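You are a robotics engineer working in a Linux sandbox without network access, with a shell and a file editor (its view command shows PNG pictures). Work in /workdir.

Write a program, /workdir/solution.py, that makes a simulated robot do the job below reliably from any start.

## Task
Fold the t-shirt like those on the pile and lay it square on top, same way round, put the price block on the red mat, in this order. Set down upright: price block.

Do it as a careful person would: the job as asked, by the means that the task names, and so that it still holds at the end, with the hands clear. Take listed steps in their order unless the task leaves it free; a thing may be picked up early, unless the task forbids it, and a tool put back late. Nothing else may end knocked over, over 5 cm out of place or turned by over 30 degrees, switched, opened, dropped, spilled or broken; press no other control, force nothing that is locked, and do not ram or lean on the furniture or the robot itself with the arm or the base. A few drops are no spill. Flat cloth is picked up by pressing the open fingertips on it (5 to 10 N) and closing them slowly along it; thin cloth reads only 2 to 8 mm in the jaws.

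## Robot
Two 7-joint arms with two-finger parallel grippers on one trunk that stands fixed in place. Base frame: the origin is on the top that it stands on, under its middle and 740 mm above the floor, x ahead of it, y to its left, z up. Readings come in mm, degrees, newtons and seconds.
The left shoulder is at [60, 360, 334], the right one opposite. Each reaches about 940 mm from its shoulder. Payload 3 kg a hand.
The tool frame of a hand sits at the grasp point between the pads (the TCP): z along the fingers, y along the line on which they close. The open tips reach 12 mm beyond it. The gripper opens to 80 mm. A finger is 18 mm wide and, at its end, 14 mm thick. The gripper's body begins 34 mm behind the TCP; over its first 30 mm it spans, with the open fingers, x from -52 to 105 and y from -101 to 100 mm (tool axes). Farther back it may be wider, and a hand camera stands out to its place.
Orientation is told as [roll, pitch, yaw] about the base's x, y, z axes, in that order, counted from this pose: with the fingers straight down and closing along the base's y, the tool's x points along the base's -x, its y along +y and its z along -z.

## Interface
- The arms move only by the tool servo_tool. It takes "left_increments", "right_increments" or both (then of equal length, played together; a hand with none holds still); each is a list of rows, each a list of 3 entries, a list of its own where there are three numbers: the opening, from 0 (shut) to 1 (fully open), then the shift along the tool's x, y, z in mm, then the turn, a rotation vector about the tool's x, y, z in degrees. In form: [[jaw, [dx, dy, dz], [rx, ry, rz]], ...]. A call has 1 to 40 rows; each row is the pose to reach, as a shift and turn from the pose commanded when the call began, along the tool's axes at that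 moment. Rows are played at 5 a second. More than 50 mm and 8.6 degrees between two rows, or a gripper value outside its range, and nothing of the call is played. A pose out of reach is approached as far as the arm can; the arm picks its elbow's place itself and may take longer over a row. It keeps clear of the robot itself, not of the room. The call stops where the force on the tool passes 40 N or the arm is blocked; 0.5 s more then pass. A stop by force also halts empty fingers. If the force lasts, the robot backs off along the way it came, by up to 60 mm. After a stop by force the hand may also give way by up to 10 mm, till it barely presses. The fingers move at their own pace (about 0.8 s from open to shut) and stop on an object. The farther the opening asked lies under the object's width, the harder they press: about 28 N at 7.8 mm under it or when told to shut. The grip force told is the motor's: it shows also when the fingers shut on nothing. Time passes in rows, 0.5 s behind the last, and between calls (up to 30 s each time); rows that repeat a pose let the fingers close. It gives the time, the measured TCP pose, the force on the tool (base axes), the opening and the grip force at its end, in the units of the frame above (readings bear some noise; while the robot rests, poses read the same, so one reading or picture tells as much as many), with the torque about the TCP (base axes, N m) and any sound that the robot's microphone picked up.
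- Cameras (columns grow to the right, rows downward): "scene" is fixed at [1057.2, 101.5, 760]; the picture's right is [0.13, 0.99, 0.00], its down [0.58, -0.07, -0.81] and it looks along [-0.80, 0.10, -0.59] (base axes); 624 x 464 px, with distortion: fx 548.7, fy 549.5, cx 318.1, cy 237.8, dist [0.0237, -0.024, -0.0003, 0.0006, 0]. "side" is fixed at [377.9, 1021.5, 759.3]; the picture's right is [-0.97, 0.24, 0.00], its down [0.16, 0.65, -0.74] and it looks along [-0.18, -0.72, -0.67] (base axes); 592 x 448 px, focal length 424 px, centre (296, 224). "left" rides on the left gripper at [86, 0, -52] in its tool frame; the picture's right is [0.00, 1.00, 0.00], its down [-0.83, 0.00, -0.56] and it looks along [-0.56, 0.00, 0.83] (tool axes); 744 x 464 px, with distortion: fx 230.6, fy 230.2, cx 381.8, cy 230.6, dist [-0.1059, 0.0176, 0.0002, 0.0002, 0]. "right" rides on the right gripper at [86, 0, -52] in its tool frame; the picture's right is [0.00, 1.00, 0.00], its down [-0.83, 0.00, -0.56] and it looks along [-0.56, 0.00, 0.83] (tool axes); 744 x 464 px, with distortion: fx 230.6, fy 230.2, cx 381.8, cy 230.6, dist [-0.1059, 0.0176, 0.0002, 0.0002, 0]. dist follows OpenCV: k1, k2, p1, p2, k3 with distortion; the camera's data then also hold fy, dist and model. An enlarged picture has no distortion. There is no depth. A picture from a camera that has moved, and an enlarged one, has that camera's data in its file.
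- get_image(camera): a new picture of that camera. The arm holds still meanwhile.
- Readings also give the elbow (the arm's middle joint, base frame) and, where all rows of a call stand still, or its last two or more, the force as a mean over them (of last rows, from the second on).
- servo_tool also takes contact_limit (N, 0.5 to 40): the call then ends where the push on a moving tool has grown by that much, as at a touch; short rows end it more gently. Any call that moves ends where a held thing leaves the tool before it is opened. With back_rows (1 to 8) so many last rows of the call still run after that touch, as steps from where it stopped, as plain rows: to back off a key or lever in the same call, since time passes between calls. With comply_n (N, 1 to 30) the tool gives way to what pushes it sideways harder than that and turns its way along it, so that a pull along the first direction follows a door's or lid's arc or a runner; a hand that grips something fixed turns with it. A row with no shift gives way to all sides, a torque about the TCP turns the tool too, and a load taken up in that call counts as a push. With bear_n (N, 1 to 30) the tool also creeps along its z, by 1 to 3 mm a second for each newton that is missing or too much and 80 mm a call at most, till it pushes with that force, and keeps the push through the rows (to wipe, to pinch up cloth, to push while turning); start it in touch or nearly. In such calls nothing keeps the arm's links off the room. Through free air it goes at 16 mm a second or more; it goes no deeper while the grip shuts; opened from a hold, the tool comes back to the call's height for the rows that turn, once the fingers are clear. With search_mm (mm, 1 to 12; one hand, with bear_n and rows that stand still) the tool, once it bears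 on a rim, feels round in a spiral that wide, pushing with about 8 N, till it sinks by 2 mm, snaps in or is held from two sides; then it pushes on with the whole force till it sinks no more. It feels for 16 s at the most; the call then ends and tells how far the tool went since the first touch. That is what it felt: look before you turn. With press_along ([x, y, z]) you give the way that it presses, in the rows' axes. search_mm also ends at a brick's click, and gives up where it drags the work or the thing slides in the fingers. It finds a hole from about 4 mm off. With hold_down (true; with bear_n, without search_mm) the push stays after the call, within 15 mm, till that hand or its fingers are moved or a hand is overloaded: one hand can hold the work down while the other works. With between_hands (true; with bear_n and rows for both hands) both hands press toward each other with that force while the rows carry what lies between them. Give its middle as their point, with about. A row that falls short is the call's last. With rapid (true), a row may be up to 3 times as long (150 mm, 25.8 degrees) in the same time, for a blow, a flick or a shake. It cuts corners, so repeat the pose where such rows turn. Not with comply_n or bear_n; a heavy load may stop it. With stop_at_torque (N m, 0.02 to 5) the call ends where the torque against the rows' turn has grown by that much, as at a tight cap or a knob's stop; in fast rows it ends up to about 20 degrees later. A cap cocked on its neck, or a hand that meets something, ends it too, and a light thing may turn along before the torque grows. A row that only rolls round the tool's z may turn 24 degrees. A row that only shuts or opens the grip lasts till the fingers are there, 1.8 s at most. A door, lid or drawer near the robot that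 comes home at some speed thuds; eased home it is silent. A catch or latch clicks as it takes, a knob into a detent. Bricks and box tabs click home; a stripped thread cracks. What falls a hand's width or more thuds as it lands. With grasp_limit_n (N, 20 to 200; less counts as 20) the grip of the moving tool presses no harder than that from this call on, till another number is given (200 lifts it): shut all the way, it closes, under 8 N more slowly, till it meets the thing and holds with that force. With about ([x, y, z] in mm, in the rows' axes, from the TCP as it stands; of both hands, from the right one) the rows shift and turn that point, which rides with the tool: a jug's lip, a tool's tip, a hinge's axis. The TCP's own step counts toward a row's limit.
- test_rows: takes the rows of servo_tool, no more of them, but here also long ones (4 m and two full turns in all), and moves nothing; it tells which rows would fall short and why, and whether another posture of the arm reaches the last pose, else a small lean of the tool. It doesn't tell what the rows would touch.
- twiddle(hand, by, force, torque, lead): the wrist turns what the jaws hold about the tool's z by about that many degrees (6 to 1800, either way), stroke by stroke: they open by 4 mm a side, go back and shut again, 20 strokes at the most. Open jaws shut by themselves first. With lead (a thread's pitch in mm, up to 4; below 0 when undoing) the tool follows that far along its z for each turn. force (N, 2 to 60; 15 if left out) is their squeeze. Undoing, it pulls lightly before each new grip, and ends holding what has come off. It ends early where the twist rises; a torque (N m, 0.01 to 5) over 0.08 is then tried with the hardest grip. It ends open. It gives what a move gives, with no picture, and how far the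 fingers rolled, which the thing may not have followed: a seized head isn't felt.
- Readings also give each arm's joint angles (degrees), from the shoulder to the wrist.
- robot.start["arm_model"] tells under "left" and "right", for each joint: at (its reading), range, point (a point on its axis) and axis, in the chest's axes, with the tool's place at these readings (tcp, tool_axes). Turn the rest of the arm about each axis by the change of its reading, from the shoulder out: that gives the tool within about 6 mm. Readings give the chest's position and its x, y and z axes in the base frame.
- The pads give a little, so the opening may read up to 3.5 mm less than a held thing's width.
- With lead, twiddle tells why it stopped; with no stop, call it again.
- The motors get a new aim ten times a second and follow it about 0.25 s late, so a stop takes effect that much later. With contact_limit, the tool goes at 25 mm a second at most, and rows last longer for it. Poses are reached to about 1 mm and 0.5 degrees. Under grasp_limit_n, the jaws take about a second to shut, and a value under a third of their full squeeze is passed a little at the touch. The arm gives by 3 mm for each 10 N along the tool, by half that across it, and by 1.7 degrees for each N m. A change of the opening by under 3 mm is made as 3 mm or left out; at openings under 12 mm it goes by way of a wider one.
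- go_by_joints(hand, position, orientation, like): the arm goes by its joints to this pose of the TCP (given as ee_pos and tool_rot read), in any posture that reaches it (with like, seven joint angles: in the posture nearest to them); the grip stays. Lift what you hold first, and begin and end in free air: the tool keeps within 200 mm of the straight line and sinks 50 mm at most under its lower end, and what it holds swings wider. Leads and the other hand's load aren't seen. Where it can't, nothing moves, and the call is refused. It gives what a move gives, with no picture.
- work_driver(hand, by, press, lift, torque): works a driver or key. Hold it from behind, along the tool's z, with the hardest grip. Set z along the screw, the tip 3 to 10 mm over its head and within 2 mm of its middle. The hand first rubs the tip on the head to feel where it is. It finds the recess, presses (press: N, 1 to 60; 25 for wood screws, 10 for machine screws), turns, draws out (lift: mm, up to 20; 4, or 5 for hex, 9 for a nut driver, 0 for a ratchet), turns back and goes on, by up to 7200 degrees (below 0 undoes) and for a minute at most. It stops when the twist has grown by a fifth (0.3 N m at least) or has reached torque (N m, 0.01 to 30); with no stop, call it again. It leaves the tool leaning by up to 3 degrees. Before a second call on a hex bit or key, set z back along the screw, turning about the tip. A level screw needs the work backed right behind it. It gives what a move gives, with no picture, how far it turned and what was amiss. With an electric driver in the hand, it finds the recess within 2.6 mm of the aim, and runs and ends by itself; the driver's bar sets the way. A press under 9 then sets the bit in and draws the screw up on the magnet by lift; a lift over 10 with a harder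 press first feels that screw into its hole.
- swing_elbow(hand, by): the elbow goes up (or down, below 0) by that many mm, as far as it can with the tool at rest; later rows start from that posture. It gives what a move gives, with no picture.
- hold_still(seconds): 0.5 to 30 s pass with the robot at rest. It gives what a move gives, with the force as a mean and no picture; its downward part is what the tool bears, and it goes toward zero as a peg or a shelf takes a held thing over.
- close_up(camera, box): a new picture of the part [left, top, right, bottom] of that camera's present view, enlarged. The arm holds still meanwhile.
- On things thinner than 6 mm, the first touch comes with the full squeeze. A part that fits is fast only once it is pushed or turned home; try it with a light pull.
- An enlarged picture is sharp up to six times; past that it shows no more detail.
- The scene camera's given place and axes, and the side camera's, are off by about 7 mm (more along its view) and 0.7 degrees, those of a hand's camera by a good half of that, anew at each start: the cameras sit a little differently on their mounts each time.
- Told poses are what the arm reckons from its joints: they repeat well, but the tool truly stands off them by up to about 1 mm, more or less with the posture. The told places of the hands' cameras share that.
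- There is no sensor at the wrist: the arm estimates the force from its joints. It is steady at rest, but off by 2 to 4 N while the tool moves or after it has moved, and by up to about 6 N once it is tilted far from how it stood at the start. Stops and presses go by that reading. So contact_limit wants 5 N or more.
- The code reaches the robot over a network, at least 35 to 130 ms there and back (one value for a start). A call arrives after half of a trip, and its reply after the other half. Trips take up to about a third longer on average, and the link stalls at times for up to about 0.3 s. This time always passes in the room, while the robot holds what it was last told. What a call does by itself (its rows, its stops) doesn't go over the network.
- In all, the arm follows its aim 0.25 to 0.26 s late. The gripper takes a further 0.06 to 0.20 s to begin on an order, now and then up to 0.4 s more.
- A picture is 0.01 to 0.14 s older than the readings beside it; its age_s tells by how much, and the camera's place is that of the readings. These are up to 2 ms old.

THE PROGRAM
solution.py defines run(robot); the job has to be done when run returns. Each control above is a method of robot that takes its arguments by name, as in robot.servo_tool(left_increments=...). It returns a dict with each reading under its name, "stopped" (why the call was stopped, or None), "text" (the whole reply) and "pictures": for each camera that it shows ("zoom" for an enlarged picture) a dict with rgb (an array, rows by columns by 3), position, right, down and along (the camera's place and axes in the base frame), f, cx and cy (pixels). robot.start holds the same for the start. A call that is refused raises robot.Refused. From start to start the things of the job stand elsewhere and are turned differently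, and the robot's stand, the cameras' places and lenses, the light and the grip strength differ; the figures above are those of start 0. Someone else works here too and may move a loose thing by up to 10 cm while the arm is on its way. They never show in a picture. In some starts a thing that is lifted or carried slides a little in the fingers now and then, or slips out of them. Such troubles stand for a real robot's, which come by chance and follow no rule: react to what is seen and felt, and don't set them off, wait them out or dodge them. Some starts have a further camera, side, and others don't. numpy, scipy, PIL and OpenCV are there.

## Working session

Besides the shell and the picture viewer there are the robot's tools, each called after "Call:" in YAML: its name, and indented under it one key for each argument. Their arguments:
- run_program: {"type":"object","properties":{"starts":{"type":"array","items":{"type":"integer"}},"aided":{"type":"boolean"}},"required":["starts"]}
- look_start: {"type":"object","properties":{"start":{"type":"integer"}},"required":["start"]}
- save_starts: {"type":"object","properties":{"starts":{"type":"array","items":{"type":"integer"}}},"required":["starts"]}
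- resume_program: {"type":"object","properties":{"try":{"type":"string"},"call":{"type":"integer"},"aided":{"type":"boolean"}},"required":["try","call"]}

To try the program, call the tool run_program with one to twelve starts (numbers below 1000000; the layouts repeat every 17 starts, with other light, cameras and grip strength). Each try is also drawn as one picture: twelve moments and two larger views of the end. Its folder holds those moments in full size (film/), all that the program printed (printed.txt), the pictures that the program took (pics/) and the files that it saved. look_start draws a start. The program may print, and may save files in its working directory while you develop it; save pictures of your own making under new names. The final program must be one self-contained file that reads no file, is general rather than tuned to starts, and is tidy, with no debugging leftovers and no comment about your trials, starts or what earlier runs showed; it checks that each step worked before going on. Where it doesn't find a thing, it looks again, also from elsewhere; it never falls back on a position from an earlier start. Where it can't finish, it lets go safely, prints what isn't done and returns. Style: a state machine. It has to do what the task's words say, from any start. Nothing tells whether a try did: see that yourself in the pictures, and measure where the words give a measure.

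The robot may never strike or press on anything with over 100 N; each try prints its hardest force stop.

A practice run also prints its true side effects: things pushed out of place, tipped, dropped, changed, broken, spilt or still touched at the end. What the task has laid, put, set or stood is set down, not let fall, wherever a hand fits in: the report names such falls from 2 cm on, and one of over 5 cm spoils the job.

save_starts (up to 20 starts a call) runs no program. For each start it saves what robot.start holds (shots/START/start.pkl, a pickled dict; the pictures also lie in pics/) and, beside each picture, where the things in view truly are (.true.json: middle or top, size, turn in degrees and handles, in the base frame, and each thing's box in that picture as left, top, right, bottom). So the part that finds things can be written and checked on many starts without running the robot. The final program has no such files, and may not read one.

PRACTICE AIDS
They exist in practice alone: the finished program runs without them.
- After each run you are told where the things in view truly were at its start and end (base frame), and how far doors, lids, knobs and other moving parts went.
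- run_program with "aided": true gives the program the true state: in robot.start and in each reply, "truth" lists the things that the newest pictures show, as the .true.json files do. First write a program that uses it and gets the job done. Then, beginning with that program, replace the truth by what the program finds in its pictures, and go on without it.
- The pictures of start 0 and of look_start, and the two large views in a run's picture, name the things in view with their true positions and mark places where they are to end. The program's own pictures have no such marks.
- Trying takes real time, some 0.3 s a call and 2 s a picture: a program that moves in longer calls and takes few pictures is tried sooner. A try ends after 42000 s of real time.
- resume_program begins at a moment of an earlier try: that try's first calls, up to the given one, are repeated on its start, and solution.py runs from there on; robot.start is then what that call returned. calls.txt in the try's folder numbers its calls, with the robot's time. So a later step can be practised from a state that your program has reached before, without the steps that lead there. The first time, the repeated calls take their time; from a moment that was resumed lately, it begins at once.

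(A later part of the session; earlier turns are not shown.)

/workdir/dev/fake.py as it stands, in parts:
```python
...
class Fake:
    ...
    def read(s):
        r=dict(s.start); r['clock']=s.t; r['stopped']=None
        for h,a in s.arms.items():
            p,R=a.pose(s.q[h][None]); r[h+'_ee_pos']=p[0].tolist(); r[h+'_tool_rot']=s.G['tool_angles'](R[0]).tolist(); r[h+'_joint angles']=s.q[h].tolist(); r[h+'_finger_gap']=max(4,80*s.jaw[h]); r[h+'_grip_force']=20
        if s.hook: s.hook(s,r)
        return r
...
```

View /tmp/s.png

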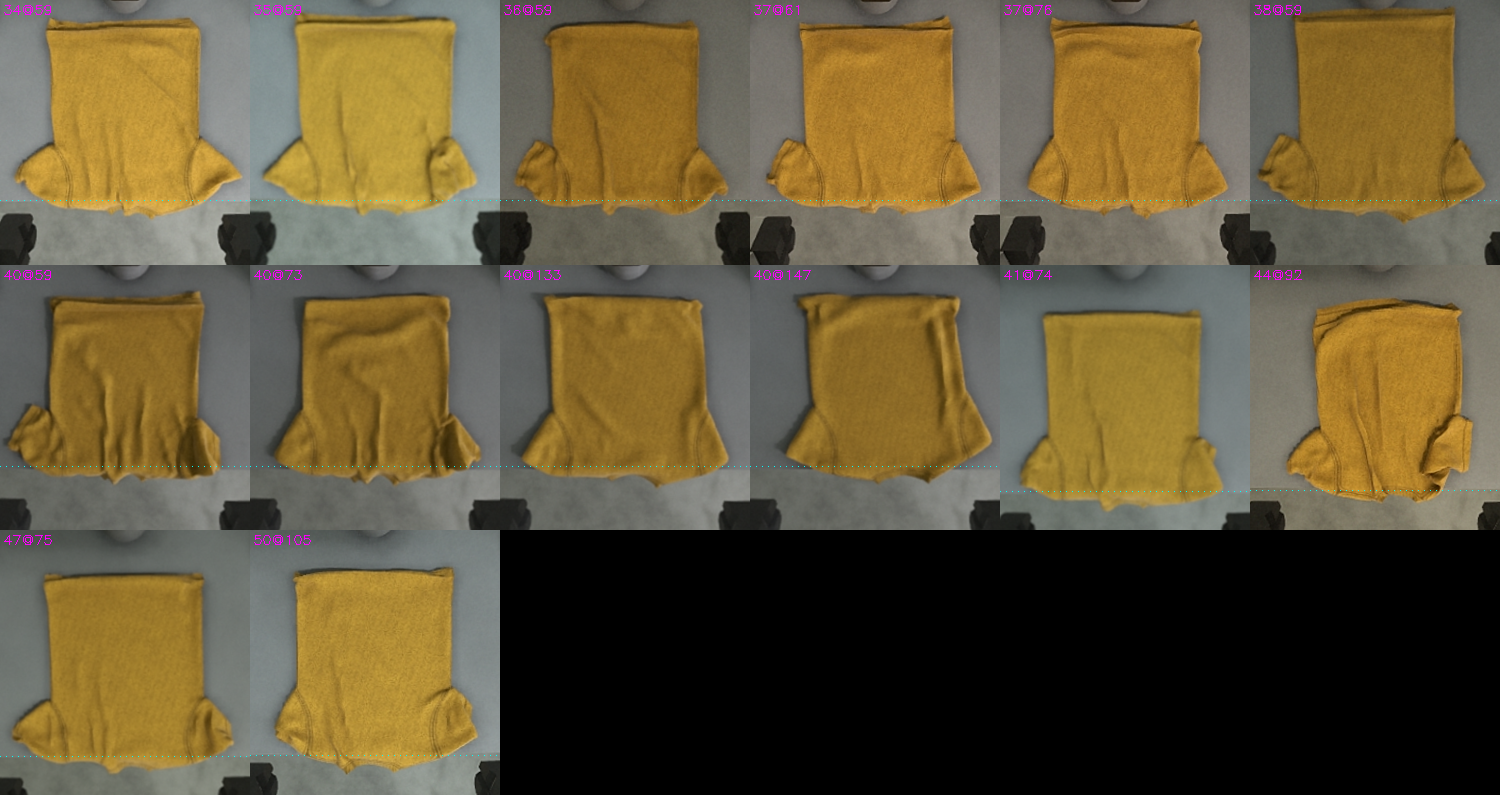

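```bash
cd /workdir && for r in 032 035; do for d in runs/${r}_*; do echo -n "${d#runs/} e$(grep -o 'felt [0-9]*' $d/dev.txt | cut -c6-) "; grep -B1 -m1 '^flat' $d/dev.txt | tr -d ',' | tr '\n' ' ' | sed 's/  */ /g' | cut -c1-170; echo; done; done | grep flat; awk '/STATE lay_flat/{f=1} f&&/^  #/{print} /STATE measure/{if(f) exit}' runs/035_start38/dev.txt | cut -c1-220
```

```text
032_start0 e432  truth [[82 -146 2] [82 135 2] [422 157 1] [392 -212 17]] [452 11 -28] 25 0.8 flat [75. -0.] -1.0 293.0 311.0 389.5 
032_start1 e432  truth [[69 -142 2] [77 169 2] [415 193 1] [404 -187 14]] [456 -1 -18] 31 0.8 flat [77. 12.] -2.0 291.0 301.0 385.8 
032_start10 e480  truth [[516 -10 -33] [443 146 6] [127 161 1] [336 -210 10]] [178 -57 2] 34 0.7 flat [95. 70.] -22.1 168.0 293.0 424.5 
032_start11 e431  truth [[77 -161 2] [73 150 2] [417 173 2] [401 -195 18]] [455 25 -25] 26 0.8 flat [71. -1.] 3.2 299.0 302.0 396.8 
032_start12 e482  truth [[114 -154 2] [123 153 2] [457 182 2] [430 -209 16]] [507 5 -15] 26 0.9 flat [114. 7.] -0.2 305.0 309.0 401.9 
032_start2 e432  truth [[99 -154 2] [72 144 2] [392 208 8] [380 -208 12]] [451 25 -13] 29 0.9 flat [70. 5.] 1.6 305.0 311.0 397.2 
032_start3 e431  truth [[383 -171 16] [409 130 2] [64 155 7] [87 -127 20]] [190 -60 2] 50 0.6 flat [104. -19.] -1.7 261.0 294.0 314.5 
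032_start4 e431  truth [[464 -48 -50] [404 144 13] [63 147 3] [349 -84 31]] [129 -93 2] 31 0.6 flat [43. 80.] -27.2 136.0 296.0 430.2 
032_start5 e482  truth [[119 -147 2] [105 140 4] [449 197 11] [445 -188 16]] [501 20 -19] 53 0.8 flat [117. 1.] 1.9 293.0 305.0 399.6 
032_start6 e432  truth [[65 -140 2] [72 157 1] [419 189 1] [388 -219 15]] [451 5 -27] 24 0.9 flat [74. 5.] 0.4 301.0 307.0 386.3 
032_start7 e481  truth [[117 -155 2] [121 152 2] [455 201 5] [416 -224 18]] [506 -19 -13] 26 0.9 flat [109. 13.] -5.0 304.0 310.0 410.3 
035_start34 e431  truth [[66 -131 2] [71 130 2] [381 230 12] [393 -209 13]] [462 7 -6] 22 0.8 flat [72. -2.] 0.6 289.0 301.0 390.6 
035_start35 e431  truth [[62 -144 3] [80 136 2] [408 190 5] [390 -219 14]] [457 -5 -12] 45 0.8 flat [70. -1.] 0.4 297.0 309.0 390.5 
035_start36 e431  truth [[102 -154 2] [82 136 2] [419 196 11] [403 -208 14]] [456 -11 -36] 33 0.8 flat [78. 0.] -0.0 287.0 299.0 380.0 
035_start37 e431  truth [[72 -146 2] [59 146 5] [416 183 1] [392 -214 13]] [451 8 -28] 27 0.8 flat [81. 0.] 2.2 295.0 298.0 375.0 
035_start38 e431  truth [[62 -164 2] [50 146 2] [409 183 1] [383 -220 17]] [452 8 -20] 20 0.9 flat [46. -4.] 1.6 309.0 318.0 427.1 
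035_start40 e432  truth [[87 -153 2] [77 136 2] [432 179 9] [392 -225 13]] [457 -11 -28] 43 0.8 flat [92. 3.] -2.5 291.0 298.0 365.4 
035_start41 e482  truth [[130 -152 11] [115 149 3] [476 161 10] [461 -211 10]] [512 -14 -26] 36 0.8 flat [119. -8.] 0.5 299.0 307.0 393.3 
035_start44 e481  truth [[140 -104 2] [123 145 2] [447 171 8] [453 -167 9]] [493 25 -3] 37 0.8 flat [105. 18.] 2.8 285.0 292.0 402.8 
035_start47 e482  truth [[123 -149 2] [116 158 3] [454 214 12] [446 -209 15]] [510 4 -28] 36 0.8 flat [118. 0.] 1.7 303.0 309.0 391.9 
035_start50 e481  truth [[126 -158 1] [119 151 2] [446 181 9] [452 -184 8]] [506 -12 -16] 30 0.8 flat [116. -1.] 0.4 307.0 311.0 403.2 
  #48 go_by t=92 (+3.2, real 9) R [460, -360, 360] [0, 0, 0] F[-1, -1, -1] gap 47.9/0.1 
  #49 go_by t=96 (+3.5, real 2) L [342, 0, 398] [0, 34, 0] F[1, 2, -1] gap 48.1/0.1 
  #50 servo t=97 (+1.4, real 1) L [342, 0, 398] [0, 34, 0] F[1, 2, -1] gap 80.0/0.0 
  #52 go_by t=103 (+5.8, real 4) L [219, 73, 65] [0, 0, -76] F[1, -1, 0] gap 80.0/0.0 
  #53 go_by t=106 (+2.5, real 4) R [280, -162, 66] [0, 12, 105] F[0, -1, 0] gap 47.9/0.1 
  #54 servo t=107 (+1.2, real 9) L [218, 73, 22] [0, 0, -75] F[0, 0, 0] gap 32.5/0.1 R [280, -162, 24] [0, 12, 105] F[-1, -1, 0] gap 31.9/0.1 
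  #55 servo t=108 (+1.6, real 23) L [219, 72, 14] [0, 0, -75] F[-1, 1, 11] gap 32.3/0.0 R [281, -164, 16] [0, 12, 105] F[-4, -1, 13] gap 31.8/0.0 
  #56 servo t=111 (+2.4, real 38) L [219, 72, 15] [0, 0, -75] F[0, 1, 3] gap 3.7/32.1 R [281, -164, 16] [0, 12, 105] F[-2, -2, 13] gap 3.2/32.1 
  #57 servo t=112 (+1.0, real 19) L [218, 73, 26] [0, 0, -75] F[1, 2, -1] gap 3.7/32.1 R [281, -165, 27] [0, 12, 105] F[-2, -2, -2] gap 3.2/32.4 
  #58 servo t=115 (+3.6, real 48) L [493, 132, 448] [0, 0, -90] F[0, -2, -1] gap 3.7/32.2 R [493, -135, 447] [0, 0, 90] F[0, 0, -1] gap 3.1/32.3 
  #59 servo t=123 (+7.8, real 88) L [234, 134, 127] [-40, 0, -90] F[-1, 0, -2] gap 31.6/0.1 R [234, -134, 128] [40, 0, 90] F[1, -2, -1] gap 31.8/0.0 
```

```bash
cd /workdir/dev && python states.py 035 fold_right_side,fold_in_half,check_packet "most=3" "n=6" "res=2.2" "box=(40,560,-270,270)"; cd ..; python - <<'EOF'
s=open('/workdir/dev/states.py').read()
EOF
for s in 34 35 36 37 38 41 47 50; do echo -n "$s: "; awk '/STATE fold_in_half/{f=1} f&&/servo/&&/gap/{n++; if(n==3||n==4) print} /STATE check|SETBACK/{if(f) exit}' runs/035_start$s/dev.txt | grep -o 'gap [0-9./]*' | tr '\n' ' '; echo; done; awk '/STATE fold_in_half/{f=1} f{print} /SETBACK/{if(f) exit}' runs/035_start37/dev.txt | cut -c1-220
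```

```text
34: gap 6.1/25.6 gap 6.1/21.7 gap 5.2/41.8 gap 5.0/42.2 
35: gap 80.0/0.1 gap 79.9/0.0 gap 3.7/44.0 gap 6.8/33.2 
36: gap 3.6/37.1 gap 6.7/32.1 gap 3.4/37.6 gap 6.5/31.2 
37: gap 79.8/0.1 gap 79.9/0.0 gap 0.0/17.0 gap 8.8/5.9 
38: gap 3.7/32.3 gap 6.3/19.9 gap 3.5/32.0 gap 5.5/32.3 
41: gap 80.0/0.0 gap 80.0/0.1 gap 6.7/9.4 gap 5.2/31.7 
47: gap 3.8/25.3 gap 6.8/14.8 gap 3.5/25.2 gap 6.2/12.6 
50: gap 2.8/36.9 gap 4.4/37.3 gap 2.7/37.3 gap 4.2/36.9 
STATE fold_in_half call 101
  #102 go_by t=253 (+3.7, real 3) R [460, -360, 360] [0, 0, 0] F[1, -1, 1] gap 32.3/0.0 
  #103 go_by t=258 (+4.2, real 3) L [310, 0, 399] [0, 34, 0] F[0, 2, -1] gap 32.1/0.1 
  #104 servo t=259 (+1.6, real 1) L [310, 0, 399] [0, 34, 0] F[0, 2, 0] gap 79.8/0.0 
  truth [[80, -59, 21], [74, 64, 32], [409, 16, 18], [405, -16, 26]] [444, -5, -21] 41 0.4
strip [69. -0.] 2.4 387.9 [86. 85. 86. 84. 83. 81. 78. 76. 71. 67. 58.  0.] [67. 92. 86. 83. 80. 82. 83. 83. 82. 84. 83.  0.]
PLAN fold_in_half 22 {'l': 6, 'r': 8} between=21@[287, 76, 43]
  #106 go_by t=264 (+5.3, real 3) L [487, 84, 36] [-62, 0, -88] F[1, 3, 0] gap 79.8/0.1 
REFUSED it found no way there; nothing moved right [  0. -27.  -0. 142.   0.  65.   0.] [  4.  57.  23.  89.  18.  89. -66.]
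  #107 go_by t=268 (+3.9, real 3) L [460, 360, 360] [0, 0, 0] F[0, 0, 0] gap 79.8/0.1 
  #108 go_by t=272 (+3.1, real 2) L [487, 85, 36] [-62, 0, -88] F[0, 3, 0] gap 79.8/0.1 
REFUSED it found no way there; nothing moved right [  0. -27.  -0. 142.   0.  65.   0.] [  4.  57.  23.  89.  18.  89. -66.]
  #109 servo t=276 (+4.0, real 3) R [487, -55, 36] [63, -8, 78] F[1, 1, 2] gap 32.3/0.0 
  #110 servo t=277 (+1.6, real 9) L [445, 84, 10] [-62, 0, -88] F[1, 3, -1] gap 79.8/0.1 R [445, -57, 10] [63, -7, 78] F[1, 2, 1] gap 79.9/0.0 
  #111 servo t=283 (+5.9, real 111) L [445, 84, 9] [-62, 0, -88] F[0, 4, 0] gap 0.0/17.0 R [445, -57, 10] [63, -8, 78] F[2, 1, 0] gap 8.8/5.9 
SETBACK fold_in_half the fingers shut on nothing
```

View /tmp/s.png

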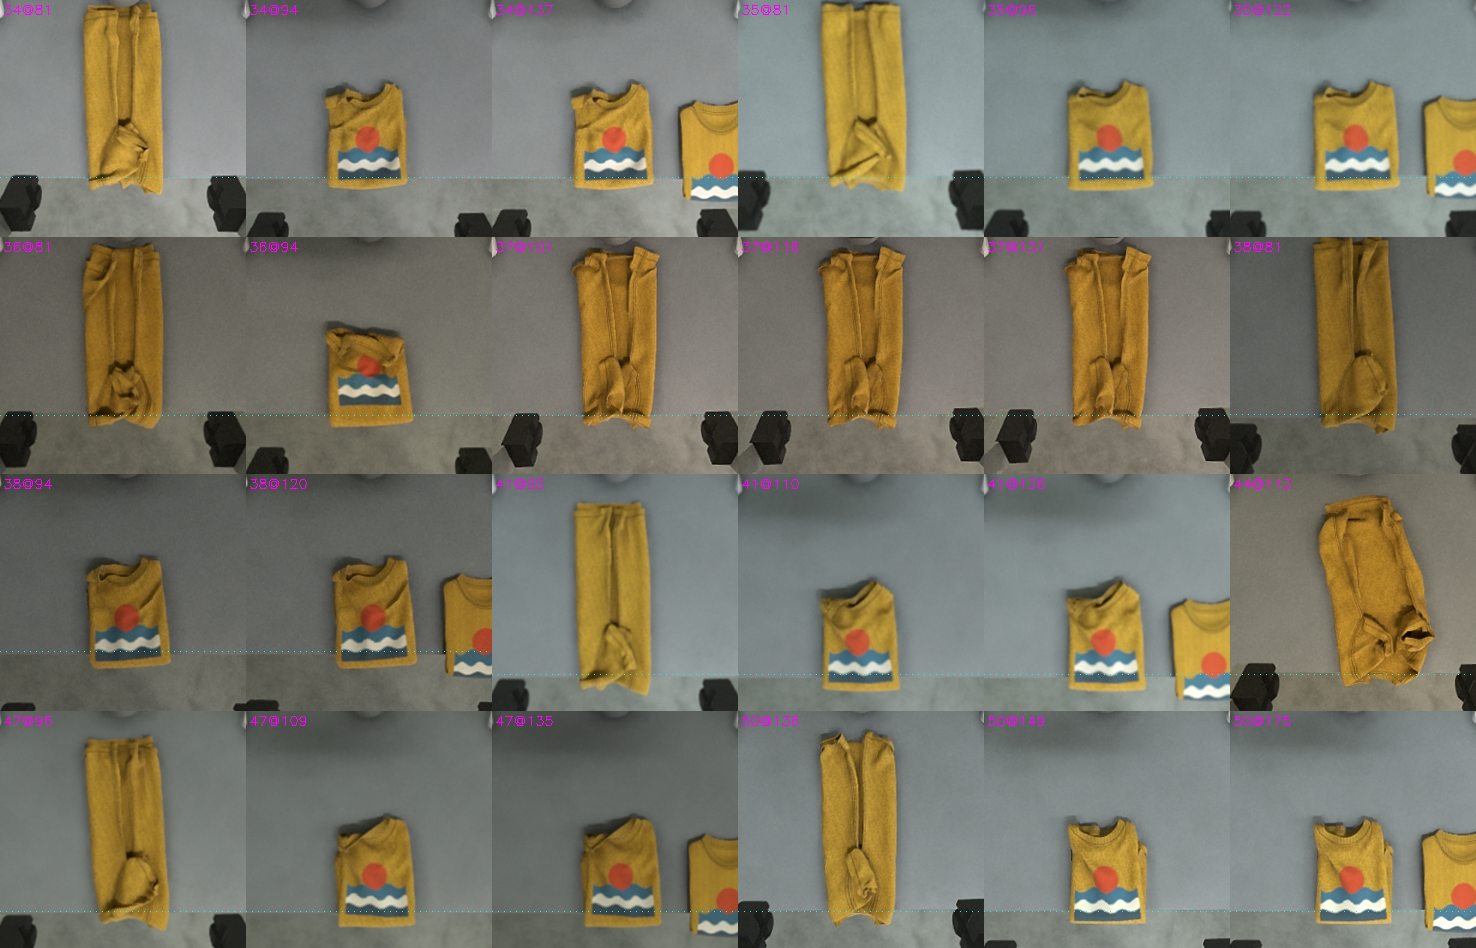

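```bash
cd /workdir && wc -l src/*.py && cat src/00_head.py src/10_arm.py
```

```text
   84 src/00_head.py
  151 src/10_arm.py
  281 src/20_body.py
  109 src/30_picture.py
  249 src/40_find.py
   42 src/45_slab.py
  455 src/50_job.py
  272 src/60_pile.py
 1643 total
"""Fold a crumpled t-shirt, lay it on the pile, then put the price block on the red mat.

Lengths are in mm and angles in degrees, in the robot's base frame, unless said otherwise.
"""
import collections
import itertools

import cv2
import numpy as np
from scipy import ndimage, optimize
from scipy.spatial.transform import Rotation

HANDS = ("left", "right")
SIDE = {"left": 1, "right": -1}
OTHER = {"left": "right", "right": "left"}
UP = np.array([0.0, 0.0, 1.0])
POINTING_DOWN = np.diag([-1.0, 1.0, -1.0])
FINGERTIP = 12.0

SHIRT_WIDTH, SHIRT_LENGTH = 315.0, 425.0
FOLDED_WIDTH, FOLDED_LENGTH = 189.0, 229.0
TABLE_SIDES = (-730.0, 900.0)
BLOCK_SIZE = (56.0, 28.0, 36.0)
MAT_SIZE = (100.0, 70.0, 3.0)


class Setback(Exception):
    """A step did not work out; the state machine decides how to go on."""


class NoRoom(Setback):
    """The arms cannot make a move without touching something; nothing has moved."""


class Missed(Setback):
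    """A grip took nothing, and all lies as it did."""


def unit(v):
    v = np.asarray(v, float)
    return v / (np.linalg.norm(v) + 1e-12)


def heading(v):
    return float(np.degrees(np.arctan2(v[1], v[0])))


def direction(angle):
    return np.array([np.cos(np.radians(angle)), np.sin(np.radians(angle))])


def leftward(v):
    return np.array([-v[1], v[0]])


def wrap(angle, period=360.0):
    return (angle + period / 2) % period - period / 2


def at(xy, z):
    return np.array([xy[0], xy[1], z], float)


def turn(axis, angle):
    return Rotation.from_rotvec(unit(axis) * np.radians(angle)).as_matrix()


def tool(yaw, pitch=0.0, roll=0.0):
    """Tool axes. The camera faces `yaw`; a positive pitch swings the fingers back, toward its mount."""
    return Rotation.from_euler("xyz", [roll, pitch, yaw], degrees=True).as_matrix() @ POINTING_DOWN


def jaws_along_x(side, tilt=0.0, swing=0.0, yaw=0.0):
    """Tool axes that close along x, with the camera mounted on `side` (+1 is left).

    `tilt` turns the fingers toward the robot, `swing` turns them to the left between the pads.
    """
    return turn(UP, yaw) @ turn([0, 1, 0], tilt) @ turn([1, 0, 0], swing) @ tool(-90 * side)


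def tool_angles(axes):
    return Rotation.from_matrix(axes @ POINTING_DOWN).as_euler("xyz", degrees=True)


# ---------------------------------------------------------------------------- arm model

class Arm:
    """Kinematics and a sphere model of one arm; all methods take a batch of postures."""

    def __init__(self, model, chest, chest_axes):
        frame = np.array(chest_axes, float).T
        self.zero = np.array(model["at"], float)
        self.low, self.high = np.array(model["range"], float).T
        self.points = np.array(model["point"]) @ frame.T + chest
        self.axes = np.array([unit(a) for a in model["axis"]]) @ frame.T
        self.tcp = frame @ model["tcp"] + chest
        self.tool_axes = Rotation.from_matrix(frame @ np.array(model["tool_axes"]).T).as_matrix()
        self.cross = np.array([np.cross(np.eye(3), a) for a in self.axes])
        self.base = self.points[0, :2]
        self._place_spheres()

    def _place_spheres(self):
        p, a = self.points, self.axes
        upper = p[2] - p[1]
        fore = a[4] * ((p[4] - p[3]) @ a[4])

        def in_tool(x, y, z):
            return self.tcp + self.tool_axes @ [x, y, z]

        spheres = [(0, at(self.base, 60), 76), (0, at(self.base - [55, 0], 20), 88), (0, at(self.base, 140), 66),
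                   (1, at(self.base, 220), 72), (1, p[1] + 55 * a[1], 68), (1, p[1] - 55 * a[1], 68),
                   (2, p[1] + 0.35 * upper, 68), (2, p[1] + 0.6 * upper, 60), (3, p[1] + 0.85 * upper, 62),
                   (3, p[3] + 48 * a[3], 60), (3, p[3] - 48 * a[3], 60),
                   (4, p[4] - 0.85 * fore, 62), (4, p[4] - 0.65 * fore, 58), (5, p[4] - 0.45 * fore, 66)]
        for s in (-1, 1):
            spheres += [(5, p[4] - 0.22 * fore + s * 45 * a[5], 48), (5, p[4] + s * 42 * a[5], 56)]
        spheres += [(6, in_tool(0, 0, -245), 50), (6, in_tool(0, 0, -190), 50), (7, in_tool(0, 0, -130), 62)]
        self.first_hand_sphere = len(spheres)
        spheres += [(7, in_tool(0, y, -66), 34) for y in (-78, -40, 0, 40, 78)]
        spheres += [(7, in_tool(-35, 0, -55), 22), (7, in_tool(50, 0, -62), 18), (7, in_tool(88, 0, -54), 20),
                    (7, in_tool(0, 0, -18), 17)]
        self.link = np.array([s[0] for s in spheres])
        self.centres = np.array([s[1] for s in spheres])
        self.radii = np.array([s[2] for s in spheres], float)

    def _links(self, q):
        angle = np.radians(q - self.zero)[:, :, None, None]
        spin = np.eye(3) + np.sin(angle) * self.cross + (1 - np.cos(angle)) * (self.cross @ self.cross)
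        shift = self.points - np.einsum("njab,jb->nja", spin, self.points)
        rot, pos = np.empty((len(q), 8, 3, 3)), np.zeros((len(q), 8, 3))
        rot[:, 0] = np.eye(3)
        for j in range(7):
            pos[:, j + 1] = pos[:, j] + np.einsum("nab,nb->na", rot[:, j], shift[:, j])
            rot[:, j + 1] = rot[:, j] @ spin[:, j]
        return rot, pos

    def pose(self, q):
        rot, pos = self._links(q)
        return rot[:, 7] @ self.tcp + pos[:, 7], rot[:, 7] @ self.tool_axes

    def spheres(self, q):
        rot, pos = self._links(q)
        return np.einsum("nsab,sb->nsa", rot[:, self.link], self.centres) + pos[:, self.link]

    def step(self, q, position, axes, limit=25.0):
        """One least-squares step toward a pose, as the servo takes it; also gives the miss before it."""
        rot, pos = self._links(q)
        tcp = rot[:, 7] @ self.tcp + pos[:, 7]
        joint_axes = np.einsum("njab,jb->nja", rot[:, :7], self.axes)
        joint_points = np.einsum("njab,jb->nja", rot[:, :7], self.points) + pos[:, :7]
        jac = np.concatenate([np.cross(joint_axes, tcp[:, None] - joint_points) / 300, joint_axes], 2)
        twist = Rotation.from_matrix(axes @ (rot[:, 7] @ self.tool_axes).transpose(0, 2, 1)).as_rotvec()
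        error = np.concatenate([(position - tcp) / 300, twist], 1)
        gram = jac.transpose(0, 2, 1) @ jac + 1e-4 * np.eye(6)
        dq = np.degrees(jac @ np.linalg.solve(gram, error[:, :, None]))[:, :, 0]
        dq *= np.minimum(1, limit / (np.abs(dq).max(1, keepdims=True) + 1e-9))
        return np.clip(q + dq, self.low, self.high), 300 * np.linalg.norm(error, axis=1)

    def seeds(self, position):
        """Postures from which to search for a pose: the elbow up, and swung to either side."""
        sign = np.sign(self.axes[0, 2])
        bearing = sign * heading(position[:2] - self.base)
        return np.array([[bearing + swing, -15, -swing, 135, wrist, 55, -45] for swing, wrist in
                         ((0, 0), (-30, 0), (30, 0), (-60, 0), (60, 0), (-30, 70), (30, -70))], float)

    def solve(self, q, position, axes):
        """Postures that reach the poses, found from the postures q, and by how much they miss."""
        q = np.clip(q, self.low, self.high)
        now = self.pose(q)[1]
        local = now.transpose(0, 2, 1) @ axes
        roll = np.degrees(np.arctan2(local[:, 1, 0] - local[:, 0, 1], local[:, 0, 0] + local[:, 1, 1]))
        middle = (self.low[6] + self.high[6]) / 2
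        q[:, 6] = middle + wrap(q[:, 6] + roll * np.sign(self.axes[6] @ self.tool_axes[:, 2]) - middle)
        for _ in range(14):
            q, miss = self.step(q, position, axes)
        return q, miss

    def follow(self, q, positions, axes):
        """Postures along paths of poses (batch by row), and the worst miss on each."""
        postures = []
        for k in range(positions.shape[1]):
            q, _ = self.step(q, positions[:, k], axes[:, k])
            q, _ = self.step(q, positions[:, k], axes[:, k])
            postures.append(q)
        postures = np.stack(postures, 1)
        reached = self.pose(postures.reshape(-1, 7))[0].reshape(positions.shape)
        return postures, np.linalg.norm(reached - positions, axis=2).max(1)


def distances(a, b):
    """Between all points of two sets, for a batch of such pairs."""
    square = (a ** 2).sum(2)[:, :, None] + (b ** 2).sum(2)[:, None] - 2 * a @ b.transpose(0, 2, 1)
    return np.sqrt(np.maximum(square, 0))


class Room:
    """Clearances of the arms from themselves, the trunk, the walls, the table and the pile."""

    TRUNK = np.array([[0, 0, 15, 46], [25, 0, 80, 32], [-20, 0, 80, 36], [-75, 0, 80, 36]]
                     + [[-0.22 * z, 0, z, 22] for z in range(120, 1000, 40)], float)

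    def __init__(self, arms):
        self.arms = arms
        self.back_wall = -200.0
        self.side_walls = [TABLE_SIDES[0], 1100.0]
        self.pile, self.pile_top = None, 0.0
        self.front_edge = np.inf

    def clearance(self, hand, q):
        """Least free distance of each posture; near a joint's limit, a degree counts as 3 mm."""
        arm = self.arms[hand]
        centres, radii = arm.spheres(q), arm.radii
        moving, wrist = arm.link >= 2, arm.link >= 5
        c, r = centres[:, moving], radii[moving]
        gaps = [(distances(c, self.TRUNK[None, :, :3]) - r[:, None] - self.TRUNK[:, 3]).min((1, 2)),
                (c[:, :, 0] - r).min(1) - self.back_wall,
                (c[:, :, 1] - r).min(1) - self.side_walls[0],
                self.side_walls[1] - (c[:, :, 1] + r).max(1),
                3 * (np.hypot(np.maximum(c[:, :-1, 0] - self.front_edge, 0), np.maximum(c[:, :-1, 2], 0)) - r[:-1]).min(1),
                3 * np.minimum(q - arm.low, arm.high - q).min(1)]
        foot = arm.link <= 1
        gaps.append((distances(centres[:, wrist], centres[:, foot]) - radii[wrist, None] - radii[foot]).min((1, 2)))
        if self.pile is not None:
            outside = np.dstack([np.abs(self.pile.local(c[:, :, :2])) - [FOLDED_LENGTH / 2, FOLDED_WIDTH / 2],
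                                 c[:, :, 2] - self.pile_top])
            gaps.append(2 * (np.linalg.norm(np.maximum(outside, 0), axis=2) - r).min(1))
        return np.min(gaps, 0)

    def between(self, q):
        """Least free distance between the two arms, beyond the margin that the robot itself keeps."""
        left, right = self.arms["left"], self.arms["right"]
        a, b = left.spheres(q["left"]), right.spheres(q["right"])
        return (distances(a, b) - left.radii[:, None] - right.radii).min((1, 2)) - 20
```

```bash
cd /workdir && cat src/20_body.py src/30_picture.py
```

```text
# ---------------------------------------------------------------------------- motion

class Way:
    """A waypoint of one hand. What is left out stays as it was; `step` is the travel per row."""

    def __init__(self, position=None, axes=None, jaw=None, step=45.0, rows=1):
        self.position = None if position is None else np.array(position, float)
        self.axes, self.jaw, self.step, self.rows = axes, jaw, step, rows


def filled(ways, position, axes, jaw):
    """The waypoints with nothing left out."""
    full = []
    for way in ways:
        position = position if way.position is None else way.position
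        axes = axes if way.axes is None else way.axes
        jaw = jaw if way.jaw is None else way.jaw
        full.append(Way(position, axes, jaw, way.step, way.rows))
    return full


def rows_needed(a, b, step=None, spin=7.5):
    angle = np.degrees(Rotation.from_matrix(a.axes.T @ b.axes).magnitude())
    return int(np.ceil(max(np.linalg.norm(b.position - a.position) / (step or b.step), angle / spin, 1)))


def sampled(ways, counts):
    """Positions, axes and openings of the rows that lead through the waypoints, from the first on."""
    positions, axes, jaws = [], [], []
    for a, b, count in zip(ways, ways[1:], counts):
        share = np.arange(1, count + 1)[:, None] / count
        twist = Rotation.from_matrix(a.axes.T @ b.axes).as_rotvec()
        positions.append(a.position + share * (b.position - a.position))
        axes.append(a.axes @ Rotation.from_rotvec(share * twist).as_matrix())
        jaws += [b.jaw] * count
    return np.concatenate(positions), np.concatenate(axes), jaws


Ranking = collections.namedtuple("Ranking", "option postures clearance cost")


class Plan:
    """For each hand that takes part: the option chosen, its waypoints and the postures along them."""

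    def __init__(self, option, ways, postures, clearance):
        self.option, self.ways, self.postures, self.clearance = option, ways, postures, clearance

    def part(self, first, last=None):
        return {hand: ways[first:last] for hand, ways in self.ways.items()}


class Body:
    """The robot's two arms: readings, planned moves and pictures."""

    AMPLE, TIGHTEST = 35.0, -14.0

    def __init__(self, robot):
        self.robot = robot
        self.reading = dict(robot.start)
        chest = np.array(self.reading["chest position"], float)
        self.arms = {h: Arm(robot.start["arm_model"][h], chest, self.reading["chest axes"]) for h in HANDS}
        self.room = Room(self.arms)
        self.jaw = {h: 1.0 if self.gap(h) > 20 else 0.0 for h in HANDS}
        self.aim = {h: None for h in HANDS}

    def position(self, hand):
        return np.array(self.reading[hand + "_ee_pos"], float)

    def axes(self, hand):
        roll, pitch, yaw = self.reading[hand + "_tool_rot"]
        return tool(yaw, pitch, roll)

    def posture(self, hand):
        return np.array(self.reading[hand + "_joint angles"], float)

    def gap(self, hand):
        return self.reading[hand + "_finger_gap"]

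    def grip(self, hand):
        return self.reading[hand + "_grip_force"]

    def force(self, hand):
        return np.array(self.reading[hand + "_contact_force"], float)

    def here(self, hand):
        """The pose last commanded; after a stop, the measured one."""
        position, axes = self.aim[hand] or (self.position(hand), self.axes(hand))
        return Way(position, axes, self.jaw[hand])

    def call(self, control, **arguments):
        reply = getattr(self.robot, control)(**arguments)
        self.reading.update(reply)
        return reply

    def holds(self, hand):
        return self.jaw[hand] == 0 and 0.6 < self.gap(hand) < 65

    def wait(self, seconds):
        self.call("hold_still", seconds=seconds)

    def move(self, ways, may_stop=False, **options):
        """Plays the hands' waypoints in step with each other. Tells whether they were played to the end."""
        length = max(len(w) for w in ways.values())
        full = {}
        for hand, given in ways.items():
            now = self.here(hand)
            full[hand] = [now] + filled(list(given) + [Way()] * (length - len(given)), now.position, now.axes, now.jaw)
        counts = [max(max(rows_needed(w[k], w[k + 1]), w[k + 1].rows) for w in full.values()) for k in range(length)]
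        paths = {hand: sampled(w, counts) for hand, w in full.items()}
        for first in range(0, sum(counts), 40):
            rows = {}
            for hand, (positions, axes, jaws) in paths.items():
                now, part = self.here(hand), slice(first, first + 40)
                shifts = (positions[part] - now.position) @ now.axes
                turns = Rotation.from_matrix(now.axes.T @ axes[part]).as_rotvec(degrees=True)
                rows[hand + "_increments"] = [[float(j), s.tolist(), t.tolist()]
                                              for j, s, t in zip(jaws[part], shifts, turns)]
                self.aim[hand], self.jaw[hand] = (positions[part][-1], axes[part][-1]), jaws[part][-1]
            stopped = self.call("servo_tool", **rows, **options)["stopped"]
            if "bear_n" not in options and max(np.linalg.norm(self.aim[h][0] - self.position(h)) for h in paths) > 15:
                stopped = stopped or "a hand fell short of its pose"
            if stopped or "bear_n" in options:
                self.aim.update(dict.fromkeys(paths))
            if stopped and not may_stop:
                raise Setback(stopped)
            if stopped:
                return False
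        return True

    def spin_by(self, hand, angle, rows):
        """Turns a tool that points down about the vertical, in longer rows than other turns may take."""
        now = self.here(hand)
        sense = now.axes[2, 2]
        shares = list(np.arange(1, rows + 1) / rows) + [1.0] * 4
        increments = [[float(now.jaw), [0, 0, 0], [0, 0, float(np.sign(sense) * angle * share)]] for share in shares]
        self.aim[hand] = None
        stopped = self.call("servo_tool", **{hand + "_increments": increments})["stopped"]
        if stopped:
            raise Setback(stopped)

    def plan(self, options, costs=None, placed=()):
        """Picks, for each hand, the list of waypoints and the posture that keep clearest.

        Hands in `placed` go on from where they are; the others begin at their first waypoint in any posture.
        A hand that takes no part is reckoned to be at rest, unless it holds something or the others are placed.
        """
        full = {}
        for hand, lists in options.items():
            now = self.here(hand)
            full[hand] = [filled(([now] if hand in placed else ways[:1]) + list(ways), now.position, now.axes, now.jaw)
                          for ways in lists]
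        everything = [ways for lists in full.values() for ways in lists]
        counts = [max(rows_needed(w[k], w[k + 1], 40.0, 15.0) for w in everything) for k in range(len(everything[0]) - 1)]
        ranked = {}
        for hand in HANDS:
            if hand in full:
                ranked[hand] = self._rank(hand, full[hand], counts, (costs or {}).get(hand), hand in placed)
            else:
                still = self.posture(hand) if placed or self.holds(hand) else self.rest_posture(hand)
                ranked[hand] = Ranking([None], np.tile(still, (1, sum(counts), 1)), np.array([self.AMPLE]), np.zeros(1))
        _, clearance, picks = max((self._partner(ranked, "left", k, 60) for k in range(len(ranked["left"].cost[:60]))),
                                  key=lambda pair: pair[0])
        for hand in HANDS * 2:
            _, clearance, picks = self._partner(ranked, hand, picks[hand], 400)
        option = {hand: ranked[hand].option[picks[hand]] for hand in options}
        plan = Plan(option, {hand: options[hand][option[hand]] for hand in options},
                    {hand: ranked[hand].postures[picks[hand]] for hand in options}, clearance)
        explain(self, "", plan)
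        if plan.clearance < self.TIGHTEST:
            raise NoRoom("the arms have no room for the move")
        return plan

    def _rank(self, hand, lists, counts, costs, placed):
        arm = self.arms[hand]
        paths = [sampled(ways, counts) for ways in lists]
        seeds = self.posture(hand)[None] if placed else arm.seeds(lists[0][0].position)
        index = np.repeat(np.arange(len(lists)), len(seeds))
        positions, axes = np.array([p[0] for p in paths])[index], np.array([p[1] for p in paths])[index]
        q = np.tile(seeds, (len(lists), 1))
        if not placed:
            q, _ = arm.solve(q, positions[:, 0], axes[:, 0])
        postures, miss = arm.follow(q, positions, axes)
        clear = self.room.clearance(hand, postures.reshape(-1, 7)).reshape(len(index), -1).min(1)
        jerk = np.abs(np.diff(postures, axis=1)).max((1, 2), initial=0.0)
        clear = np.minimum(clear, self.AMPLE) - np.where(miss > 3, 50 + miss, 0) - 2 * np.maximum(jerk - 18, 0)
        cost = 0.02 * np.abs(postures[:, 0] - self.posture(hand)).max(1)
        if costs is not None:
            cost = cost + np.array(costs, float)[index]
        order = np.argsort(cost - clear)
        return Ranking(index[order], postures[order], clear[order], cost[order])

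    def _partner(self, ranked, hand, pick, count):
        """Of the other hand's first `count` paths, the best one to go with a path of this hand."""
        mine, theirs = ranked[hand], ranked[OTHER[hand]]
        paths = theirs.postures[:count]
        apart = self.room.between({hand: np.tile(mine.postures[pick], (len(paths), 1)), OTHER[hand]: paths.reshape(-1, 7)})
        clear = np.minimum(apart.reshape(len(paths), -1).min(1), np.minimum(theirs.clearance[:count], mine.clearance[pick]))
        score = clear - theirs.cost[:count] - mine.cost[pick]
        best = np.argmax(score)
        return score[best], clear[best], {hand: pick, OTHER[hand]: best}

    def _sweep(self, hand, a, b, other, floor, apart):
        """By how much the way by the joints between two postures is tighter than it has to be."""
        q = np.linspace(a, b, 16)
        clear = np.minimum(self.room.clearance(hand, q), 2 * (self.arms[hand].pose(q)[0][:, 2] - floor) + self.AMPLE)
        return min(clear.min() - np.clip(min(clear[0], clear[-1]), 0, 20),
                   self.room.between({hand: q, OTHER[hand]: other[None]}).min() - apart)

    def _route(self, hand, now, goal, other, apart):
        """The postures that lead from one to another with the most room, and the margin that they leave."""
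        arm = self.arms[hand]
        if np.abs(goal - now).max() < 1.5:
            return 0.0, []
        ends = arm.pose(np.array([now, goal]))[0]
        floor = min(ends[:, 2].min(), 130)
        best = (self._sweep(hand, now, goal, other, floor, apart), [goal])
        if best[0] > -6:
            return best
        lifted = [arm.solve(q[None].copy(), at(p + 60 * unit(at(p[:2] - arm.base, 0)), max(p[2] + 100, 280)),
                            arm.pose(q[None])[1])[0][0] for q, p in zip((now, goal), ends)]
        rest = self.rest_posture(hand)
        for stops in ([lifted[0]], [lifted[1]], lifted, [rest], [lifted[0], rest, lifted[1]]):
            chain = [now] + stops + [goal]
            margin = min(self._sweep(hand, a, b, other, floor, apart) for a, b in zip(chain, chain[1:]))
            if margin > best[0]:
                best = (margin, stops + [goal])
            if margin > -6:
                break
        return best

    def rest_posture(self, hand):
        """The arm straight ahead of its own base, the hand high and clear of the middle."""
        arm = self.arms[hand]
        position = at(arm.base + [400, 0], 360)
        return arm.solve(arm.seeds(position)[:1], position, tool(0))[0][0]

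    def _legs(self, goals, roundabout):
        """Moves of one arm at a time that lead to the goals, in an order that leaves the arms room."""
        now = {h: self.posture(h) for h in HANDS}
        apart = min(25, *(self.room.between({h: q.get(h, now[h])[None] for h in HANDS})[0] for q in (now, goals)))
        orders = [[(a, goals.get(a)), (b, goals.get(b))] for a, b in (HANDS, HANDS[::-1])]
        orders += [[(b, self.rest_posture(b))] + order for order, b in zip(orders, HANDS[::-1])]
        orders += [[(a, self.rest_posture(a))] + order for order, a in zip(orders[2:], HANDS)]
        best = None
        for order in orders[4 if roundabout else 0:]:
            postures, margin, legs = dict(now), 0.0, []
            for hand, goal in order:
                if goal is not None and (hand in goals or not self.holds(hand)):
                    room, stops = self._route(hand, postures[hand], goal, postures[OTHER[hand]], apart)
                    postures[hand], margin, legs = goal, min(margin, room), legs + [(hand, q) for q in stops]
            if best is None or margin > best[0]:
                best = (margin, legs)
            if margin > -6:
                break
        return best[1]

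    def travel(self, goals, roundabout=False):
        """Takes arms by their joints to postures; where the robot finds no way, by way of rest."""
        for hand, q in self._legs(goals, roundabout):
            position, axes = (value[0] for value in self.arms[hand].pose(q[None]))
            self.aim[hand] = None
            try:
                stopped = self.call("go_by_joints", hand=hand, position=position.tolist(),
                                    orientation=tool_angles(axes).tolist(), like=q.tolist())["stopped"]
            except self.robot.Refused as refusal:
                print("REFUSED", refusal, hand, self.posture(hand), q)
                if not roundabout:
                    return self.travel(goals, True)
                stopped = not self.move({hand: [Way(position, axes)]}, may_stop=True)
            if stopped:
                raise Setback("the %s arm was stopped on its way" % hand)

    def rest(self, *hands):
        self.travel({hand: self.rest_posture(hand) for hand in hands})

    def begin(self, plan):
        """Takes the plan's hands to its start; an empty hand that has no part in it goes to rest."""
        goals = {hand: self.rest_posture(hand) for hand in HANDS if not self.holds(hand)}
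        self.travel({**goals, **{hand: postures[0] for hand, postures in plan.postures.items()}})


# ---------------------------------------------------------------------------- pictures

class Picture:
    """A picture with its camera's geometry. `grey` is the colour of the table top in this camera."""

    def __init__(self, data, grey=None):
        self.rgb = np.asarray(data["rgb"], np.float32)
        self.position = np.array(data["position"], float)
        self.frame = np.array([data["right"], data["down"], data["along"]], float)
        self.focal = np.array([data["f"], data.get("fy", data["f"])])
        self.centre = np.array([data["cx"], data["cy"]])
        self.dist = np.array(data.get("dist", np.zeros(5)), float)
        self.grey = self._table_colour() if grey is None else grey

    def _table_colour(self):
        points = Grid((60, 400), (-700, 800), 10).points(0)
        colours = self.sample(self.rgb, points)[self.sees(points)]
        if len(colours) < 50:
            colours = self.rgb.reshape(-1, 3)[::50]
        spread = np.ptp(colours, axis=1) / (colours.sum(1) + 1)
        return np.median(colours[spread <= np.percentile(spread, 60)], axis=0) + 1

    def project(self, points):
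        """Pixels of points; those behind the camera or far off its axis land outside the picture."""
        local = (np.asarray(points, float) - self.position) @ self.frame.T
        depth = np.maximum(local[..., 2], 1e-3)
        x, y = local[..., 0] / depth, local[..., 1] / depth
        r2 = x * x + y * y
        k1, k2, p1, p2, k3 = self.dist
        scale = 1 + r2 * (k1 + r2 * (k2 + r2 * k3))
        bent = np.stack([x * scale + 2 * p1 * x * y + p2 * (r2 + 2 * x * x),
                         y * scale + p1 * (r2 + 2 * y * y) + 2 * p2 * x * y], -1)
        widest = 1.5 * ((self.centre / self.focal) ** 2).sum()
        return np.where((r2 < widest)[..., None], bent * self.focal + self.centre, -1e4)

    def sees(self, points):
        pixels = self.project(points)
        return ((pixels > 1) & (pixels < np.array(self.rgb.shape[1::-1]) - 2)).all(-1)

    def sample(self, image, points):
        """The values that an image of the picture's size has at a 2-D array of points in the room."""
        pixels = self.project(points).astype(np.float32)
        return cv2.remap(np.asarray(image, np.float32), pixels[..., 0], pixels[..., 1], cv2.INTER_LINEAR)

    def colours(self, points=None):
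        return Colours((self.rgb if points is None else self.sample(self.rgb, points)) / self.grey)


class Colours:
    """Sorts the pixels of a white-balanced image by colour; the table top has a brightness of 1."""

    def __init__(self, image):
        image = cv2.GaussianBlur(image.astype(np.float32), (0, 0), 0.7)
        self.brightness = image.mean(2)
        r, g, b = np.moveaxis(image / (image.sum(2, keepdims=True) + 0.06), 2, 0)
        hue = (g - b) / np.maximum(r - b, 0.01)
        self.yellow = (r - b > 0.2) & (hue > 0.54) & (hue < 0.76)
        self.wood = (r - b > 0.12) & (hue > 0.33) & (hue <= 0.54)
        self.tan = (r - b > 0.1) & (hue > 0.33) & (hue < 0.8)
        self.red = (r - b > 0.2) & (hue <= 0.33)
        self.blue = (b - r > 0.055) & (g - r > 0.03) & (self.brightness > 0.3)
        self.print = self.red | self.blue
        self.cloth = self.yellow | self.print | (self.wood & grown(self.red, 3))


class Grid:
    """A raster of a level rectangle: rows run along x, columns along y."""

    def __init__(self, x_range, y_range, cell=2.0):
        self.origin, self.cell = np.array([x_range[0], y_range[0]], float), cell
        self.xy = np.stack(np.meshgrid(np.arange(*x_range, cell), np.arange(*y_range, cell), indexing="ij"), -1)

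    def points(self, z):
        return np.dstack([self.xy, np.full(self.xy.shape[:2], float(z))])

    def outline(self, mask):
        contours = cv2.findContours(mask.astype(np.uint8), cv2.RETR_EXTERNAL, cv2.CHAIN_APPROX_NONE)[0]
        return self.origin + self.cell * max(contours, key=len)[:, 0, ::-1]

    def lookup(self, mask, xy):
        index = np.round((np.asarray(xy) - self.origin) / self.cell).astype(int)
        inside = ((index >= 0) & (index < mask.shape)).all(-1)
        index = np.clip(index, 0, np.array(mask.shape) - 1)
        return mask[index[..., 0], index[..., 1]] * inside


def disc(radius):
    return cv2.getStructuringElement(cv2.MORPH_ELLIPSE, (2 * int(radius) + 1,) * 2)


def grown(mask, radius):
    return cv2.dilate(mask.astype(np.uint8), disc(radius)) > 0


def opened(mask, radius):
    return cv2.morphologyEx(mask.astype(np.uint8), cv2.MORPH_OPEN, disc(radius)) > 0


def closed(mask, radius):
    return cv2.morphologyEx(mask.astype(np.uint8), cv2.MORPH_CLOSE, disc(radius)) > 0


def pieces(mask, least=1):
    """The connected pieces of a mask, the largest first."""
    labels, count = ndimage.label(mask)
    sizes = np.bincount(labels.ravel(), minlength=count + 1)[1:]
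    return [labels == k + 1 for k in np.argsort(-sizes) if sizes[k] >= least]
```

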